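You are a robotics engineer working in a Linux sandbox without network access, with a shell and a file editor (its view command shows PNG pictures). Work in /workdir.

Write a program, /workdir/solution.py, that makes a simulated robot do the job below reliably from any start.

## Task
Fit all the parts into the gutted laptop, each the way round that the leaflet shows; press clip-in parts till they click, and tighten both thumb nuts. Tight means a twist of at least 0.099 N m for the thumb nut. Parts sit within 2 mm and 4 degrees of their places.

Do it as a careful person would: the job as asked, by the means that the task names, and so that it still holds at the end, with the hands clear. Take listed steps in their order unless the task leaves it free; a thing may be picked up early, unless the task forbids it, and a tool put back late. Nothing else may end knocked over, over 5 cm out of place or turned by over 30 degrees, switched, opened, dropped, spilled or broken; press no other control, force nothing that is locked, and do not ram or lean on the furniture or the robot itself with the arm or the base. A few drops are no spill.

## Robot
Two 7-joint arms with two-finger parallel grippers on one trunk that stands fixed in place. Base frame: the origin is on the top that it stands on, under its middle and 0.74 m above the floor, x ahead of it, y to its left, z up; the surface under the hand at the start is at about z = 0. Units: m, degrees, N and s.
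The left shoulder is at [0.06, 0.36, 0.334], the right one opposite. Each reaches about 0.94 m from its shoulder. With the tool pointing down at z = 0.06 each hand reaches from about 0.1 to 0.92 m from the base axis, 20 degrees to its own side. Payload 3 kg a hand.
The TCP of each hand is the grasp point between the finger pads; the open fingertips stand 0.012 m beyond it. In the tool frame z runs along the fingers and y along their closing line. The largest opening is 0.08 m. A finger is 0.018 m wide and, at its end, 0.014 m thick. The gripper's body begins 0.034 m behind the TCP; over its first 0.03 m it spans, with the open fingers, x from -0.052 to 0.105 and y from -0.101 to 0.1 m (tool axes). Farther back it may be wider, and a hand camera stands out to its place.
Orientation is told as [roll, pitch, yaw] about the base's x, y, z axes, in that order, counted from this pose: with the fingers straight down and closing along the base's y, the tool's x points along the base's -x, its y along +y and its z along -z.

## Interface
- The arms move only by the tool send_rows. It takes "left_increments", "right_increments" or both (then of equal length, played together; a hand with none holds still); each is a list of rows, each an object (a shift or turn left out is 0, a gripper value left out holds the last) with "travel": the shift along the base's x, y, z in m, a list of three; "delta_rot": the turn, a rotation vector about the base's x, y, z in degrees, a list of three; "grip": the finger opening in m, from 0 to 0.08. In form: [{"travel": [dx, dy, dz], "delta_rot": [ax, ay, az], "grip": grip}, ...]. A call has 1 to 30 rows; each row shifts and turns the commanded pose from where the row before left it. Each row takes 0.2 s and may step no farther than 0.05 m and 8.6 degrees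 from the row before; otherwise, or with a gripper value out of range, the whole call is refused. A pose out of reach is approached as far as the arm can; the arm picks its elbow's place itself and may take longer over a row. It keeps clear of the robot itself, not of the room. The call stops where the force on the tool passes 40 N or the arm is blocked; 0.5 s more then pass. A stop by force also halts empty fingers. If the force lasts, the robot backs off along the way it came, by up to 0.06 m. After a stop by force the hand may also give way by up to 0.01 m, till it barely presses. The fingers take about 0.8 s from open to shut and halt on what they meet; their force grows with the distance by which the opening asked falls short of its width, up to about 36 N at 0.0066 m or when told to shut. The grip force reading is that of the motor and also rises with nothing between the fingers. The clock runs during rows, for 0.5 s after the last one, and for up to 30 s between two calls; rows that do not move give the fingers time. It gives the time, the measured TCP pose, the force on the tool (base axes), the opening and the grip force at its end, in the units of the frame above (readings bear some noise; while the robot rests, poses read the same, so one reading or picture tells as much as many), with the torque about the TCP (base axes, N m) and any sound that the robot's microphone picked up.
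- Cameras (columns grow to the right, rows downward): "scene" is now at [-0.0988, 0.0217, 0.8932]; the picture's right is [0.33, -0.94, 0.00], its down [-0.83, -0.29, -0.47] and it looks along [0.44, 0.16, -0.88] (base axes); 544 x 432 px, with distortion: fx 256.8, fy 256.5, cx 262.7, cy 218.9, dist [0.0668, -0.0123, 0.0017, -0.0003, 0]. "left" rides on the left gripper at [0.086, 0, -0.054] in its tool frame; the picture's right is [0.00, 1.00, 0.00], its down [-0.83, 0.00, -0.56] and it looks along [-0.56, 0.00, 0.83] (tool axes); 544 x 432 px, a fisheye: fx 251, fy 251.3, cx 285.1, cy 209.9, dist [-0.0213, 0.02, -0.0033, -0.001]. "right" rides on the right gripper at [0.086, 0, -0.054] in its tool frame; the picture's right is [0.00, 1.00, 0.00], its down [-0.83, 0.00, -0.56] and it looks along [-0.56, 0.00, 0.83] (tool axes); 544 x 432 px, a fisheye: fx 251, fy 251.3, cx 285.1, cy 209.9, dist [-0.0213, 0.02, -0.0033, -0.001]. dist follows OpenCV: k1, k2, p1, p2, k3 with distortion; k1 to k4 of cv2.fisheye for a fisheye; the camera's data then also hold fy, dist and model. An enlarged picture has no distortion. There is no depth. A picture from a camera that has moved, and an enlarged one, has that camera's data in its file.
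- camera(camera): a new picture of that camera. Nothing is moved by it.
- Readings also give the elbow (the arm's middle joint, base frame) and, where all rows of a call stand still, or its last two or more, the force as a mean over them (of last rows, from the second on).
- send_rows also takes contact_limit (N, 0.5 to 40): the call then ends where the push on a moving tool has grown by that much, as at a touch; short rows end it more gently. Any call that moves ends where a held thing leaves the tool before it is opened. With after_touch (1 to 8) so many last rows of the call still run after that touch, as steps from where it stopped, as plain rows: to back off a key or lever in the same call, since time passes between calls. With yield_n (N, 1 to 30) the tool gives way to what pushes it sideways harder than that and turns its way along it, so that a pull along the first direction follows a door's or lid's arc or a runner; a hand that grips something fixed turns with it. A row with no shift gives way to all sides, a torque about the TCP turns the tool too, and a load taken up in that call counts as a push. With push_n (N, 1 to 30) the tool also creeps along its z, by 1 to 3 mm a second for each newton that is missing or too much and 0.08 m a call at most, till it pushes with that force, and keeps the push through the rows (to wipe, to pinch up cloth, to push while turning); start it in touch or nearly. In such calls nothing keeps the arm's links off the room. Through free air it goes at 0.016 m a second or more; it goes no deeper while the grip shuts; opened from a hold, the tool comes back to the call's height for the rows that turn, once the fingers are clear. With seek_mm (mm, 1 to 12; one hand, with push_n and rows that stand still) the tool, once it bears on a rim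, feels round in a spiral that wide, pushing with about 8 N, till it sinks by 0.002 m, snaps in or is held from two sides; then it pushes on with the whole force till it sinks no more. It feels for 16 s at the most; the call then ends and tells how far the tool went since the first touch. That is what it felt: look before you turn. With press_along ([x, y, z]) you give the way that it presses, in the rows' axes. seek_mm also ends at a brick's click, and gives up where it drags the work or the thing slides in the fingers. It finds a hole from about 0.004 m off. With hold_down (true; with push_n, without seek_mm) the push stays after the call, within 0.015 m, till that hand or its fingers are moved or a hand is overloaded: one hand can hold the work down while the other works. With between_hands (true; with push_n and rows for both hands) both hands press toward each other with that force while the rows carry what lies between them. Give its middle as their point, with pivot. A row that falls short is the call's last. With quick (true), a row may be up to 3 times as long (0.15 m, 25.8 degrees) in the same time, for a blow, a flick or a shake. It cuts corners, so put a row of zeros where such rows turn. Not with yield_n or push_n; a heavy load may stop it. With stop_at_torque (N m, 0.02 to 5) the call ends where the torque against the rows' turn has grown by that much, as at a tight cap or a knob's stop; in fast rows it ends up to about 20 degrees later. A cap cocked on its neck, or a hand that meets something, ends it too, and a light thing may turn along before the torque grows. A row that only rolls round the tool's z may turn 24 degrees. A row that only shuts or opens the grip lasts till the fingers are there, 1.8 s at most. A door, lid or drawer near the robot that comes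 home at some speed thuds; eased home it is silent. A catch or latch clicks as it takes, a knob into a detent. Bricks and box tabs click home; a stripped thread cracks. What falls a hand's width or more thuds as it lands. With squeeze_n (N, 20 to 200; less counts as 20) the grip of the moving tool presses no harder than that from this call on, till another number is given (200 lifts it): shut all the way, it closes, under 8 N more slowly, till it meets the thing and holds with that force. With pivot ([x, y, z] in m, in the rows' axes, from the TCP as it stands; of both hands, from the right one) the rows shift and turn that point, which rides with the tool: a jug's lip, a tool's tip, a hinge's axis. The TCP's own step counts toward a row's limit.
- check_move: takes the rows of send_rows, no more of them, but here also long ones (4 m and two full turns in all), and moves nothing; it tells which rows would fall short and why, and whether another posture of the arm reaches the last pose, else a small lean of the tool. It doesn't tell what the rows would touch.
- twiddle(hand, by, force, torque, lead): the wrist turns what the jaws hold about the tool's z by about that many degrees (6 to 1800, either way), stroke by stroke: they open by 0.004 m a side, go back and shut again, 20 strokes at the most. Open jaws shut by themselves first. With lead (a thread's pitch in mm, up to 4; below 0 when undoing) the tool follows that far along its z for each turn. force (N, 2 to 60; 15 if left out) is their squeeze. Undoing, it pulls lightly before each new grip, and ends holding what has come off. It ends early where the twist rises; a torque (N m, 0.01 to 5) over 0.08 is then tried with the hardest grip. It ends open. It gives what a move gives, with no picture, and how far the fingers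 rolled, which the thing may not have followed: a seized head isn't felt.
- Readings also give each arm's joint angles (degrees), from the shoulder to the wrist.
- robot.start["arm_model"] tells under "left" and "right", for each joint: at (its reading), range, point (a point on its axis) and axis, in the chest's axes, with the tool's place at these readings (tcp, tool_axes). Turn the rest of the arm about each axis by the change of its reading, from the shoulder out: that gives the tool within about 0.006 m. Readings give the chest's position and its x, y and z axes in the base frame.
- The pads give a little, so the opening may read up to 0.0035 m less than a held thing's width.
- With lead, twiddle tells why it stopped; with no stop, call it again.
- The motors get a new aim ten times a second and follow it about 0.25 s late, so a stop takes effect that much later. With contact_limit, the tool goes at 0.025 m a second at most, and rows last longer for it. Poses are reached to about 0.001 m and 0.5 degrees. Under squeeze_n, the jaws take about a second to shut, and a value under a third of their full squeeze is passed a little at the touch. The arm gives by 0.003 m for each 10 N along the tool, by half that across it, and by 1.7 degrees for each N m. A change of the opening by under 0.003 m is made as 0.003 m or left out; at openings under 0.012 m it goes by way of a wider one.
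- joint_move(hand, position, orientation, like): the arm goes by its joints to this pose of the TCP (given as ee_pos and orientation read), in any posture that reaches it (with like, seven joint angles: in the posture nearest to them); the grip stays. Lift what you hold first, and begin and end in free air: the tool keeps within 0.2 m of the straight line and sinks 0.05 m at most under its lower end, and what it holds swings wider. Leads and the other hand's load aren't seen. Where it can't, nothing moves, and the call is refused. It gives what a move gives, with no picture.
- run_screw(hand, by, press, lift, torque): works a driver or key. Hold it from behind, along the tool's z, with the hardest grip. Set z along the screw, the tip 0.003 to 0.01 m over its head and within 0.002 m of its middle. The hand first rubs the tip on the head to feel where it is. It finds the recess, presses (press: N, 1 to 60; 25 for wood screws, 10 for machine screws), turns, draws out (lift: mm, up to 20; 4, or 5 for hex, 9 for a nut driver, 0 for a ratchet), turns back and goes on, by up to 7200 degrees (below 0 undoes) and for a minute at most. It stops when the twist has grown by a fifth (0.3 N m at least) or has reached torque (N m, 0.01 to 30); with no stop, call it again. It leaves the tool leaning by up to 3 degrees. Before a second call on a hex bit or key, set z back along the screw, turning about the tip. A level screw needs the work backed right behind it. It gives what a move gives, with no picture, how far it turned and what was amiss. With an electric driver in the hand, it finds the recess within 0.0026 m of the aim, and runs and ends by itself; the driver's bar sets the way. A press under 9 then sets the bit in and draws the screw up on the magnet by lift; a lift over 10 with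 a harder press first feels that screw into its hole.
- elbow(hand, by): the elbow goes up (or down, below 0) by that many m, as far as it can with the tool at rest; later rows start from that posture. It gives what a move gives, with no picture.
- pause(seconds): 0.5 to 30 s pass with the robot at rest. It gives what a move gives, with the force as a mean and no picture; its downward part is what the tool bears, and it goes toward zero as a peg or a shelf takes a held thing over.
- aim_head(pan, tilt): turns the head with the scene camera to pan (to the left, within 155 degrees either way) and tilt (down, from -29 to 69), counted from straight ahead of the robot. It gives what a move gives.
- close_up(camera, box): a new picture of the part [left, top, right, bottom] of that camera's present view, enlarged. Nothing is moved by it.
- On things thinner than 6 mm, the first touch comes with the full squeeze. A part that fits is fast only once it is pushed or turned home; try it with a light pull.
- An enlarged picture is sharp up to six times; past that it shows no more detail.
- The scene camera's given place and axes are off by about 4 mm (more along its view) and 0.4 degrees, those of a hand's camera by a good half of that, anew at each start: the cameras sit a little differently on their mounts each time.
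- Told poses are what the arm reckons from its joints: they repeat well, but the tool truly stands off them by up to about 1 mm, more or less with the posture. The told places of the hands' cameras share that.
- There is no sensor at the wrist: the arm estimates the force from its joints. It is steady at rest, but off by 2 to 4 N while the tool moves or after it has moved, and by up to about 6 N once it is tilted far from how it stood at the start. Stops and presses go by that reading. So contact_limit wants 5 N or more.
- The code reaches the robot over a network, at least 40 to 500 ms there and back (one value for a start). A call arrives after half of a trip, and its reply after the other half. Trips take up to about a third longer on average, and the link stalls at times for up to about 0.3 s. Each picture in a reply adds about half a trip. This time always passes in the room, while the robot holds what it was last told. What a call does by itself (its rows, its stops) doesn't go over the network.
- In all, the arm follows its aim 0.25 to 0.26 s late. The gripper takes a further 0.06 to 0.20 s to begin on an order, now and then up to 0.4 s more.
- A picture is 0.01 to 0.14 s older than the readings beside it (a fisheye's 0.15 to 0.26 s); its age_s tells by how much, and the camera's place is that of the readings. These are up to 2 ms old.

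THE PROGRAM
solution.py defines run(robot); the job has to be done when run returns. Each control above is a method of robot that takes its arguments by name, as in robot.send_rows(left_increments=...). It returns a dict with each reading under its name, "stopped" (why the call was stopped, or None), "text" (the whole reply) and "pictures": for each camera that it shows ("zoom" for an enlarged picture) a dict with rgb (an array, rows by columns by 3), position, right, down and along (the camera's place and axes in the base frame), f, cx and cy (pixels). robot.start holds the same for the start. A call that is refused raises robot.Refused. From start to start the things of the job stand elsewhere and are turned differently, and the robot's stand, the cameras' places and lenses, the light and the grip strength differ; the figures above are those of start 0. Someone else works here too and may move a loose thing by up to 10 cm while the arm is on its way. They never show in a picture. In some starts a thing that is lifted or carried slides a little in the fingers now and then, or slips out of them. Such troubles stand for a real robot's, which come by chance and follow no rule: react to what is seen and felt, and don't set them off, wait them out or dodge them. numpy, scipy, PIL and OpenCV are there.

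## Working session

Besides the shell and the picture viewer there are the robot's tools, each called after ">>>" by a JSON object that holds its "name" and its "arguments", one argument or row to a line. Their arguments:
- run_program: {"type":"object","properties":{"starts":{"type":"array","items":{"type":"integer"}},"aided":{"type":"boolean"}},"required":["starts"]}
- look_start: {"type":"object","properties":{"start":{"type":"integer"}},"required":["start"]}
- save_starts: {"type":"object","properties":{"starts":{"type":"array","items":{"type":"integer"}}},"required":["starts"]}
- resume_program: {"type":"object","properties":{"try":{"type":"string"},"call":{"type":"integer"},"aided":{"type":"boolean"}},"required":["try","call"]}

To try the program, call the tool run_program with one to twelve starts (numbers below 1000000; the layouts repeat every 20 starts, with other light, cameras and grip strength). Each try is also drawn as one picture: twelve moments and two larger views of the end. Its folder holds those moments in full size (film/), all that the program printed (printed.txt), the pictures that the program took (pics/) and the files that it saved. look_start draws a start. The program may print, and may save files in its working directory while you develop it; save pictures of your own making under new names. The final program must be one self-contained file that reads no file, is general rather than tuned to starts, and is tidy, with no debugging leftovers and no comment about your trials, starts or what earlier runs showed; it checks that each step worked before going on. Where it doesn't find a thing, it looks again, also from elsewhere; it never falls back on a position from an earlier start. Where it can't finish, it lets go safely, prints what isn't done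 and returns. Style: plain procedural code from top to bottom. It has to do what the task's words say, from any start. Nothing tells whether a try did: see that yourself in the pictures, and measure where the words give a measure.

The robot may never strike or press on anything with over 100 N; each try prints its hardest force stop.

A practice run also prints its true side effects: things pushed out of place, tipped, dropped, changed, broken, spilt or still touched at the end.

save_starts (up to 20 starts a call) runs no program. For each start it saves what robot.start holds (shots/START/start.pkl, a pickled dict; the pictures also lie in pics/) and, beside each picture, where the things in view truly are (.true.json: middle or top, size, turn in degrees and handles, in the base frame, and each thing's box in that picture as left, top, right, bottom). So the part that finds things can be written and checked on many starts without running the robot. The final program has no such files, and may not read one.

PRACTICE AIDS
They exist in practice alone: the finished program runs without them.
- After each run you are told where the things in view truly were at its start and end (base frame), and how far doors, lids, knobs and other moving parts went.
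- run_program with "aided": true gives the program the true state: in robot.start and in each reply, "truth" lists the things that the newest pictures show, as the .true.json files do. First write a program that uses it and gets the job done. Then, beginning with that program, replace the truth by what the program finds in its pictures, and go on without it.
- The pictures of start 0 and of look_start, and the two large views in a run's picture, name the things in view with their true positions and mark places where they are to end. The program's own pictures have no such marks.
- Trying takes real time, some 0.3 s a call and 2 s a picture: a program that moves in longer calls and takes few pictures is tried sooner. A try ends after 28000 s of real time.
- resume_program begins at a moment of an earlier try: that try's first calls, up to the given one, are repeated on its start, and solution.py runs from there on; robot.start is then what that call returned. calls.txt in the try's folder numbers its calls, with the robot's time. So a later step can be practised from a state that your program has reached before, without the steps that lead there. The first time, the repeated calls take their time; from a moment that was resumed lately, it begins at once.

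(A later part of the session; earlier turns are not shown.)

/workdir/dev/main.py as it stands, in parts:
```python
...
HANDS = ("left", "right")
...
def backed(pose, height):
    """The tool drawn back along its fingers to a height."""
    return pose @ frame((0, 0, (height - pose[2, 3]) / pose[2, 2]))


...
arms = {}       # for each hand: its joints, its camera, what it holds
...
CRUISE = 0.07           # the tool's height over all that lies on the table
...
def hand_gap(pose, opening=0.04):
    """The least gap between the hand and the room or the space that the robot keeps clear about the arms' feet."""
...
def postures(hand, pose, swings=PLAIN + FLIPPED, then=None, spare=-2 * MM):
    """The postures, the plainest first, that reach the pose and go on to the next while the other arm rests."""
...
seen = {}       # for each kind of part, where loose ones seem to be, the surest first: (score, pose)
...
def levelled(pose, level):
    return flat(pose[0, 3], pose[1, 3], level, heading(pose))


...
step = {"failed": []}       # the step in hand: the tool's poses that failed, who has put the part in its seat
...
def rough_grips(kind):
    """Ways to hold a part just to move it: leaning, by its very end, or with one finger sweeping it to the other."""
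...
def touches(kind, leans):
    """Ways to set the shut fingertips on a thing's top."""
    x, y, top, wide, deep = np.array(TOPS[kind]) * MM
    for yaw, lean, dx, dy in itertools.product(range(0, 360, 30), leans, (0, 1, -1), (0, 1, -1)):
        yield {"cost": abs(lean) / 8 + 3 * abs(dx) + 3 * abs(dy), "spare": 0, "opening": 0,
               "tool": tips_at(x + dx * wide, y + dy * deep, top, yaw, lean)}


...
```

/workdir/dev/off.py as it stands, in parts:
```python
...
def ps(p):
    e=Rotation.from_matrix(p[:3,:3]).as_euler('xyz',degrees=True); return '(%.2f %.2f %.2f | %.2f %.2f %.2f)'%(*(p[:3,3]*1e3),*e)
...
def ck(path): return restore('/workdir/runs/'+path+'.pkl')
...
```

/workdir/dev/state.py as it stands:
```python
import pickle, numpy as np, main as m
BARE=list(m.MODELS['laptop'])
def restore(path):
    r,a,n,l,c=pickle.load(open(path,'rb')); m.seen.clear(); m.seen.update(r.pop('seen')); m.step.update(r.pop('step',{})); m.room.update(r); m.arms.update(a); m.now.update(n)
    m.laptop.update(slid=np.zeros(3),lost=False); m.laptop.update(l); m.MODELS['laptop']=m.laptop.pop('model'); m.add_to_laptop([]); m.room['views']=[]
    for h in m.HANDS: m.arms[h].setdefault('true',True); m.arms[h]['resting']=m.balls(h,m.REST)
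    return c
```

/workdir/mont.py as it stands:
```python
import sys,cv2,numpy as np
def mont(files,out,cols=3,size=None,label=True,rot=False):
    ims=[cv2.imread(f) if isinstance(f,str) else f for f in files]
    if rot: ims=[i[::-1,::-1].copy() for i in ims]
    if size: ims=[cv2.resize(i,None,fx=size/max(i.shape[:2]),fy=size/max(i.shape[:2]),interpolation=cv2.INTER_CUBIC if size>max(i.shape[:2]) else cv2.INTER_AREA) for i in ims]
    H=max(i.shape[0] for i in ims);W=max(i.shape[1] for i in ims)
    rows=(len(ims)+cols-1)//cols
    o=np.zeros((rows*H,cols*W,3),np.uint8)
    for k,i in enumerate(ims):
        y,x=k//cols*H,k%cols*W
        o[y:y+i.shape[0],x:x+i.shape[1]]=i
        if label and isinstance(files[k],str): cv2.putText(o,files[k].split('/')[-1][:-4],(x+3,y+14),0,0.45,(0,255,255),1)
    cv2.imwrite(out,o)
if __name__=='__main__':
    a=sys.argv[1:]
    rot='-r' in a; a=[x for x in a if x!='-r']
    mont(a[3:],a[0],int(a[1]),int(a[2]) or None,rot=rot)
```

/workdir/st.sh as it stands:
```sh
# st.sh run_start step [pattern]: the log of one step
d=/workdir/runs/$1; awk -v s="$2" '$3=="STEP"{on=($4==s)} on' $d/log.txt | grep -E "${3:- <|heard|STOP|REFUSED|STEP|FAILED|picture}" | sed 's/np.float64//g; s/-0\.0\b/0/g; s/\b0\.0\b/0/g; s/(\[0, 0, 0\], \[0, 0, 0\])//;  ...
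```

```bash
cd /workdir; f(){ sed 's/-0\.0\b/0/g; s/\b0\.0\b/0/g; s/(\[0, 0, 0\], \[0, 0, 0\])//; s/, \[0, 0, 0\])/)/; s/ t [0-9.]* / /; s/  */ /g; s/^ *\([0-9]*\) [0-9]* /\1 /; s/stops so far.*//' | cut -c1-${W:-190}; }; declare -f f > fl.sh
echo == 17; awk '/<touch/{c++} c==2' runs/048_start17/log.txt | head -9 | f; echo == 9; awk '/CHECKPOINT ready/{c=1} c' runs/048_start9/log.txt | grep -v " fit " | head -14 | f; echo == 4; grep -E "STEP|<pick|<lay_down|<locate|TAKEN|STOP" runs/048_start4/log.txt | f
```

```text
== 17
209 <touch 8.0s ('left', '(359.39 407.51 34.75 | 179.96 0.11 120.68)')
210 send l {'push_n': 10, 'press_along': [0, 0, -1]} ([34.6, 20.0, 0]) (363.4 409.4 36.2) [0, 0, -59.0] F [-1.0, 1.1, 5.8] gap 0 gf 0 STOP stopped in row 4 (left hand): the force on the tool
211 send l ([0, 0, 12.0]) (363.2 409.4 47.7) [0, -0.1, -59.0] F [-0.6, 0.1, -0.3] gap 0 gf 0 
212 send l ([0, 0, 22.3]) (363.6 409.2 70.7) [0.2, -0.1, -58.9] F [-1.6, 0.6, -0.6] gap 0 gf 0 
212 <drag 9.8s [0.035 0.02 0. ]
213 join l 0 (372.2 372.1 106.8) [-7.8, -6.0, -49.9] F [-0.2, 0, -2.1] gap 0 gf 0.1 
214 join l 1.0 (385.2 357.7 143.0) [-12.2, -7.7, -41.7] F [-1.9, 1.0, -2.1] gap 0 gf 0 
215 join l 1.0 (396.8 357.1 215.4) [-16.1, -7.0, -26.6] F [-1.2, -0.1, -2.5] gap 0 gf 0.1 
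216 join l 0 (337.0 423.4 360.2) [-0.1, 0.1, 13.0] F [-2.3, -1.1, -1.8] gap 0 gf 0 
== 9
92 CHECKPOINT ready call 92
93 join l 1.0 (388.6 430.6 69.7) [0, 0.5, 12.1] F [0.3, -0.8, -0.5] gap 0.0797 gf 0 
94 join l 1.0 (533.5 452.5 134.8) [-0.1, 0.3, -2.9] F [0, 1.5, 0] gap 0.0797 gf 0.1 
95 join l 1.0 (652.3 458.2 199.5) [-0.1, -0.1, -18.6] F [0.2, -0.3, 0.5] gap 0.0797 gf 0.1 
96 picture 23 left [ 0.613 0.471 -0.001] 0.16
96 <locate 2.6s ('battery', '(613.23 469.67 -0.15 | -0.01 0.03 -15.67)')
96 <best_plan 0.0s None
96 <best_plan 0.1s None
96 <best_plan 0.0s (0.4, 'left', -16, '(-0.00 -0.00 21.10 | -180.00 0.00 -120.00)', None, 0)
97 join l 1.0 (621.7 414.6 69.8) [0, 0, 38.8] F [0.5, 0.1, 0.5] gap 0.0797 gf 0.1 
98 join l 1.0 (613.3 469.3 69.5) [0, 0, 44.3] F [0.6, -0.6, -0.1] gap 0.0797 gf 0.1 
99 send l (613.3 469.3 69.4) [0.1, 0, 44.3] F [0.9, -0.5, -0.4] gap 0 gf 25.3 
100 send l ([-0.1, 0.4, -34.5], [-0.1, 0, 0]) (613.8 469.5 35.2) [0.1, 0, 44.3] F [2.1, -1.2, 1.3] gap 0 gf 25.3 
101 send l ([-0.4, 0.1, -4.0]) (612.4 469.4 31.4) [0.1, 0, 44.3] F [0.7, 1.2, 1.6] gap 0 gf 25.5 
== 4
125 STEP 1 processor
128 <locate 3.0s ('processor', '(233.94 -148.08 13.62 | 0.00 -0.01 -93.45)')
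147 <pick 9.3s (-0.94 0.79 -0.36 | 0.60 0.02 -0.24)
147 TAKEN processor
164 <lay_down 8.0s 
169 <locate 4.3s ('processor', '(386.09 -197.78 -1.13 | -0.00 0.01 -0.74)')
192 <pick 11.4s (0.12 0.14 1.04 | -0.38 -0.19 0.07)
192 TAKEN processor
203 <lay_down 6.9s 
204 STEP 2 solid state stick
206 <locate 2.6s ('solid state stick', '(289.36 -177.44 12.96 | 0.00 -0.01 -93.68)')
229 <pick 12.1s (0.00 0.61 -0.52 | -0.15 -0.10 -0.07)
229 TAKEN solid state stick
246 <lay_down 8.3s 
254 <locate 4.4s ('solid state stick', '(470.69 -258.09 -1.03 | -0.00 0.01 0.20)')
272 send r (475.2 -257.9 11.9) [0, -0.2, -179.9] F [0.4, 1.4, 1.7] gap 0.0233 gf 0.1 STOP stopped in row 1 (right hand): the force on the tool passed its limit at 40 N (the readings are from
277 <pick 11.7s (0.47 0.09 0.88 | -0.13 -0.25 0.02)
277 TAKEN solid state stick
288 <lay_down 5.9s 
289 STEP 3 wifi card
297 <locate 4.9s ('wifi card', '(229.69 -207.74 13.61 | 0.00 -0.01 -93.81)')
316 <pick 8.3s (0.38 0.07 -0.15 | -3.48 -0.05 -0.09)
316 TAKEN wifi card
334 <lay_down 6.5s 
337 <locate 2.0s ('wifi card', '(382.43 475.86 -0.38 | -0.00 -0.01 0.04)')
361 <pick 11.0s (-0.37 -0.66 0.61 | -0.37 -0.36 0.21)
361 TAKEN wifi card
372 <lay_down 5.9s 
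373 STEP 4 ram module
376 <locate 2.7s ('ram module', '(294.37 -77.83 13.54 | 0.00 -0.00 -93.83)')
397 <pick 10.1s (-0.17 0.09 -1.05 | 0.36 0.12 0.01)
397 TAKEN ram module
418 send l (327.1 -339.3 12.1) [0, 0.3, 0.2] F [-0.5, -0.5, 2.3] gap 0.0388 gf 0.1 STOP stopped in row 1 (left hand): the force on the tool passed its limit at 40 N (the readings are from af
419 <lay_down 9.4s 
426 <locate 4.6s ('ram module', '(326.93 -340.18 -0.99 | -0.00 -0.00 0.28)')
452 <pick 12.5s (0.37 0.47 1.08 | 0.14 0.17 -0.33)
452 TAKEN ram module
463 <lay_down 6.0s 
464 STEP 6 coin cell
466 <locate 2.5s ('coin cell', '(281.39 -247.49 13.50 | 0.00 -0.01 -90.23)')
488 <pick 9.8s (-0.01 0.27 -1.72 | -2.69 -0.07 -0.02)
488 TAKEN coin cell
506 <lay_down 5.3s 
509 <locate 2.0s ('coin cell', '(438.18 683.35 -0.55 | 0.00 0.00 -89.54)')
534 <pick 9.9s (-0.48 0.82 0.45 | 0.23 -0.52 0.02)
534 TAKEN coin cell
545 <lay_down 4.7s 
```

```bash
cd /workdir; . ./fl.sh; W=420; grep -E "push_n|<touch|<find_laptop" runs/048_start17/log.txt | sed 's/stopped in row/ROW/; s/(the readings are from after it)//' | f | head -12; W=200; awk '$1>=204 && $1<=210' runs/048_start17/log.txt | f; echo; awk '$1>=101 && $1<=112' runs/048_start9/log.txt | grep -v " fit " | f; echo; awk '$1>=268 && $1<=275' runs/048_start4/log.txt | f
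```

```text
185 <touch 5.7s ('left', '(359.07 407.81 35.61 | -179.99 -0.04 90.54)')
196 <find_laptop 3.3s (324.85 419.78 -1.62 | 0.09 -0.08 -89.32)
209 <touch 8.0s ('left', '(359.39 407.51 34.75 | 179.96 0.11 120.68)')
210 send l {'push_n': 10, 'press_along': [0, 0, -1]} ([34.6, 20.0, 0]) (363.4 409.4 36.2) [0, 0, -59.0] F [-1.0, 1.1, 5.8] gap 0 gf 0 STOP ROW 4 (left hand): the force on the tool passed its limit at 40 N (the readings are from after the stop); the commanded pose is now the measured one 
217 <find_laptop 2.8s (323.71 419.87 -1.36 | 0.03 -0.16 -89.57)
219 <find_laptop 1.5s (324.74 420.21 -1.09 | 0.00 -0.14 -89.41)
232 <touch 8.4s ('left', '(359.32 407.93 35.24 | 180.00 0.14 90.59)')
233 send l {'push_n': 10, 'press_along': [0, 0, -1]} ([41.1, -0.1, 0]) (364.7 407.5 36.2) [-0.1, -0.1, -89.3] F [-3.0, -0.4, 1.8] gap 0 gf 0 STOP ROW 5 (left hand): the force on the tool passed its limit at 46 N (the readings are from after the stop); the commanded pose is now the measured one 
240 <find_laptop 3.0s (324.04 420.25 -0.93 | 0.00 -0.11 -89.56)
242 <find_laptop 1.5s (324.57 420.02 -1.03 | 0.01 -0.09 -89.41)
255 <touch 7.3s ('left', '(359.14 407.71 35.29 | -179.97 0.08 120.59)')
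256 send l {'push_n': 10, 'press_along': [0, 0, -1]} ([41.9, -0.1, 0]) (381.1 408.0 36.2) [0.1, 0.1, -59.3] F [0.1, -0.7, 0.1] gap 0 gf 0 STOP ROW 9 (left hand): the force on the tool passed its limit at 40 N (the readings are from after the stop); the commanded pose is now the measured one 
204 send l ([-0.2, 0.5, -4.0]) (359.1 407.4 41.1) [0.2, -0.2, -59.2] F [-1.0, -0.3, -0.4] gap 0 gf 27.2 
205 send l ([0.2, 0, -0.5]) (359.2 407.5 40.2) [0.3, -0.2, -59.2] F [-1.0, 0, -0.4] gap 0 gf 26.3 
206 send l ([0, 0, -2.5]) (359.4 407.6 37.3) [0.3, -0.2, -59.2] F [0, -0.9, 0.3] gap 0 gf 26.9 
207 send l ([0, 0, -2.5]) (359.7 407.7 36.1) [0.2, -0.1, -59.2] F [-0.3, -0.8, 6.5] gap 0 gf 26.5 
208 send l ([0, 0, -2.5]) (359.7 407.7 36.1) [0.3, -0.1, -59.2] F [-0.7, -0.8, 17.1] gap 0 gf 26.7 
209 send l ([0, 0, 2.4]) (359.7 407.7 36.1) [0.2, -0.1, -59.2] F [-0.3, -0.7, 7.3] gap 0 gf 26.5 
209 <touch 8.0s ('left', '(359.39 407.51 34.75 | 179.96 0.11 120.68)')
210 send l {'push_n': 10, 'press_along': [0, 0, -1]} ([34.6, 20.0, 0]) (363.4 409.4 36.2) [0, 0, -59.0] F [-1.0, 1.1, 5.8] gap 0 gf 0 STOP stopped in row 4 (left hand): the force on the tool passed it

101 send l ([-0.4, 0.1, -4.0]) (612.4 469.4 31.4) [0.1, 0, 44.3] F [0.7, 1.2, 1.6] gap 0 gf 25.5 
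102 send l ([0.7, 0.2, -4.0]) (613.3 469.5 27.2) [0.1, 0, 44.3] F [1.1, 1.5, 1.8] gap 0 gf 25.8 
103 send l ([0, 0.1, -0.5]) (613.3 469.5 27.3) [0.1, 0, 44.3] F [0.8, 1.6, 1.8] gap 0 gf 26.1 
104 send l ([0, 0.1, -0.5]) (613.3 469.4 26.1) [0.1, 0, 44.3] F [0.3, 0.7, 1.7] gap 0 gf 26.4 
105 send l ([0, 0, -2.5]) (613.3 469.4 23.8) [0.1, 0, 44.3] F [1.3, -0.4, 1.6] gap 0 gf 25.6 
106 send l ([0, 0, -2.5]) (613.5 469.3 21.8) [0.1, 0, 44.3] F [0.7, 0, 1.3] gap 0 gf 25.6 
107 send l ([0, 0, -2.5]) (613.6 469.3 21.6) [0, 0, 44.3] F [-1.1, -0.4, 6.7] gap 0 gf 25.1 
108 send l ([0, 0, 2.0]) (613.5 469.3 21.6) [0.1, 0, 44.3] F [0.5, -0.2, 2.2] gap 0 gf 25.5 
108 <touch 4.5s ('left', '(613.24 469.67 20.95 | 179.98 -0.02 -135.67)')
109 send l {'push_n': 10, 'press_along': [0, 0, -1]} ([-38.3, -32.1, 0]) (577.3 440.0 21.5) [-0.1, -0.4, 44.4] F [5.0, 4.6, 9.4] gap 0 gf 25.5 
110 send l ([0, 0, 12.0]) (574.1 437.6 28.3) [-0.3, 0, 44.3] F [-0.3, -0.4, -0.9] gap 0 gf 25.2 
111 send l ([3.2, 2.4, 5.2], [0.4, -0.1, 0.1]) (577.9 439.8 33.4) [0.1, -0.3, 44.3] F [-0.5, -1.0, 0.1] gap 0 gf 25.8 
112 send l ([-0.1, -0.2, 36.6]) (577.3 440.2 70.3) [0.1, -0.3, 44.3] F [2.5, 0.3, -1.8] gap 0 gf 25.5 
112 <drag 7.1s [-0.038 -0.032 0. ]

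268 send r ([0, 0, -1.3]) (476.1 -257.9 12.1) [0, 0.1, -179.9] F [-0.2, 0.5, 5.0] gap 0.0343 gf 0 
269 send r ([-0.3, 0, -1.2]) (476.0 -257.9 12.1) [0, 0.2, -179.9] F [1.2, -0.1, 7.6] gap 0.0343 gf 0 
270 send r ([-0.2, 0, -1.2], [0, 0.3, 0]) (476.1 -257.9 12.0) [0, -0.1, -179.9] F [0.3, 0.3, 10.1] gap 0.0343 gf 0 
271 send r ([0, 0, 2.3]) (475.8 -257.9 12.0) [0, -0.2, -179.9] F [1.5, 0.6, 5.4] gap 0.0343 gf 0.2 
272 send r (475.2 -257.9 11.9) [0, -0.2, -179.9] F [0.4, 1.4, 1.7] gap 0.0233 gf 0.1 STOP stopped in row 1 (right hand): the force on the tool passed its limit at 40 N (the readings are from after the
273 send r (475.4 -257.9 11.8) [0, -0.2, -179.9] F [0.3, 1.3, 1.7] gap 0.0211 gf 17.5 
274 send r (475.4 -257.9 11.8) [0, -0.2, -179.9] F [0.3, 1.2, 1.7] gap 0.0208 gf 31.4 
275 send r ([0, 0, 12.0]) (475.3 -258.0 23.2) [0, -0.2, -179.9] F [0, 1.1, 0.1] gap 0.0208 gf 31.3 
```

```bash
cd /workdir; . ./fl.sh; awk '$1>=112' runs/048_start9/log.txt | grep -v " fit " | head -24| f; cd dev; cat > t_g1.py <<'E'
from off import *
ck('048_start2/ck_ready'); step['failed']=[]
nut=min(seen['thumb nut'][:2],key=lambda s:s[1][0,3])[1]; print(ps(nut)); nut=levelled(nut,0)
print(arms['left']['points'][0], norm(nut[:2,3]-arms['left']['points'][0,:2]))
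for name,H in (('touch',list(touches('thumb nut',(0,15,-15,28,-24,-33,-37,38,46)))),('rough',list(rough_grips('thumb nut')))):
    G=sorted(((hand_gap(nut@h['tool'],h['opening']),i) for i,h in enumerate(H)),reverse=True)[:6]
    for g,i in G: t=nut@H[i]['tool']; print(name,round(g*1e3,1),ps(t),'lean',round(np.degrees(np.arcsin(t[2,0]))),[next(postures(h,backed(t,CRUISE),then=t,spare=-0.012),None) is not None for h in HANDS])
E
python t_g1.py
```

```text
112 send l ([-0.1, -0.2, 36.6]) (577.3 440.2 70.3) [0.1, -0.3, 44.3] F [2.5, 0.3, -1.8] gap 0 gf 25.5 
112 <drag 7.1s [-0.038 -0.032 0. ]
113 join l 1.0 (652.7 456.0 200.1) [0.1, 0.1, -18.8] F [1.2, 0, 0.1] gap 0 gf 26.1 
114 picture 24 left [0.613 0.47 0. ] 0.16
114 <locate 1.8s ('battery', '(600.45 457.74 -0.25 | -0.02 0.03 -15.07)')
114 <best_plan 0.0s (9.1, 'left', -15, '(22.00 0.00 15.70 | 180.00 0.00 180.00)', True, 68)
115 join l 0 (651.2 444.2 80.2) [0, 0.1, -15.2] F [-0.1, 0.5, 0.9] gap 0 gf 26.2 
116 send l (651.1 444.0 80.1) [0, 0.1, -15.1] F [-0.1, 0.5, 0.9] gap 0.08 gf 0 
117 picture 25 left [0.614 0.457 0.007] 0.10939651379797943
118 join l 0 (621.9 452.1 70.6) [0.1, 0, -15.1] F [1.4, 0.8, -0.3] gap 0.08 gf 0 
119 send l ([-0.1, 0.1, -29.1], [-0.1, 0.1, 0]) (622.0 451.8 40.0) [0, 0.1, -15.1] F [1.7, -0.2, 1.3] gap 0.08 gf 0.1 
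120 send l ([-0.1, 0.3, -8.5]) (622.4 451.8 32.5) [0, 0.1, -15.1] F [0.3, 0.1, 1.5] gap 0.08 gf 0 
121 send l ([-0.5, 0.3, -1.0]) (621.3 452.9 31.5) [0, 0.1, -15.1] F [2.0, 0.4, 2.6] gap 0.08 gf 0 
122 picture 26 left [0.614 0.457 0.007] 0.10939651379797943
123 send l (621.3 452.9 31.6) [0, 0.1, -15.1] F [2.0, 0.3, 2.7] gap 0.0678 gf 0 
124 send l ([0.5, -0.4, -3.5]) (621.9 451.6 28.5) [0, 0.1, -15.1] F [2.3, -0.1, 1.8] gap 0.0678 gf 0 
125 send l ([0, 0.6, -3.5]) (622.2 453.0 25.0) [0, 0.1, -15.1] F [0.7, -0.8, 0.6] gap 0.0678 gf 0 
126 send l ([-0.3, -0.5, -3.5]) (621.9 452.9 20.5) [0, 0.1, -15.1] F [2.4, 0, -0.7] gap 0.0678 gf 0 
127 send l ([0, -0.4, -3.5]) (621.9 451.7 17.0) [0, 0.1, -15.1] F [2.6, 0.7, -1.3] gap 0.0678 gf 0.1 
128 send l ([0, 0.5, -1.4]) (621.7 453.0 15.8) [0, 0.1, -15.1] F [2.4, 1.0, -0.3] gap 0.0678 gf 0.1 
129 send l (621.6 452.8 15.7) [0, 0.1, -15.1] F [2.4, 0.6, -0.3] gap 0.057 gf 0.2 
130 send l (621.6 452.8 15.7) [0, 0.1, -15.1] F [1.9, 1.4, -0.4] gap 0.0557 gf 19.8 
131 send l (621.6 452.8 15.7) [0, 0, -15.1] F [2.4, 1.2, -0.7] gap 0.0554 gf 32.8 
132 send l ([0, 0, 12.0]) (621.5 452.7 28.2) [0, 0, -15.1] F [1.3, 0.4, -2.0] gap 0.0554 gf 32.7 
(133.91 274.05 1.34 | 0.00 -0.03 -91.08)
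[0.0599 0.36   0.3338] 0.11341998800805055
touch -6.7 (137.07 270.60 24.56 | -180.00 37.00 -61.08) lean -37 [False, True]
touch -6.9 (137.24 270.76 24.56 | 180.00 37.00 -31.08) lean -37 [False, True]
touch -8.7 (134.07 270.65 24.56 | -180.00 37.00 -61.08) lean -37 [False, True]
touch -8.9 (134.24 270.82 24.56 | 180.00 37.00 -31.08) lean -37 [False, True]
touch -9.0 (137.12 273.60 24.56 | -180.00 37.00 -61.08) lean -37 [False, True]
touch -9.1 (137.29 273.76 24.56 | 180.00 37.00 -31.08) lean -37 [False, True]
rough -3.1 (123.42 250.13 17.05 | 180.00 33.00 -31.08) lean -33 [False, True]
rough -4.6 (160.70 273.60 16.80 | 180.00 -46.00 103.92) lean 46 [True, False]
rough -4.9 (158.20 283.63 17.05 | 180.00 33.00 -61.08) lean -33 [False, True]
rough -6.3 (159.85 277.01 17.05 | 180.00 33.00 -76.08) lean -33 [False, True]
rough -6.6 (133.35 247.26 16.80 | -180.00 -46.00 163.92) lean 46 [True, True]
rough -6.8 (147.29 273.90 17.05 | 180.00 33.00 -76.08) lean -33 [False, True]
```

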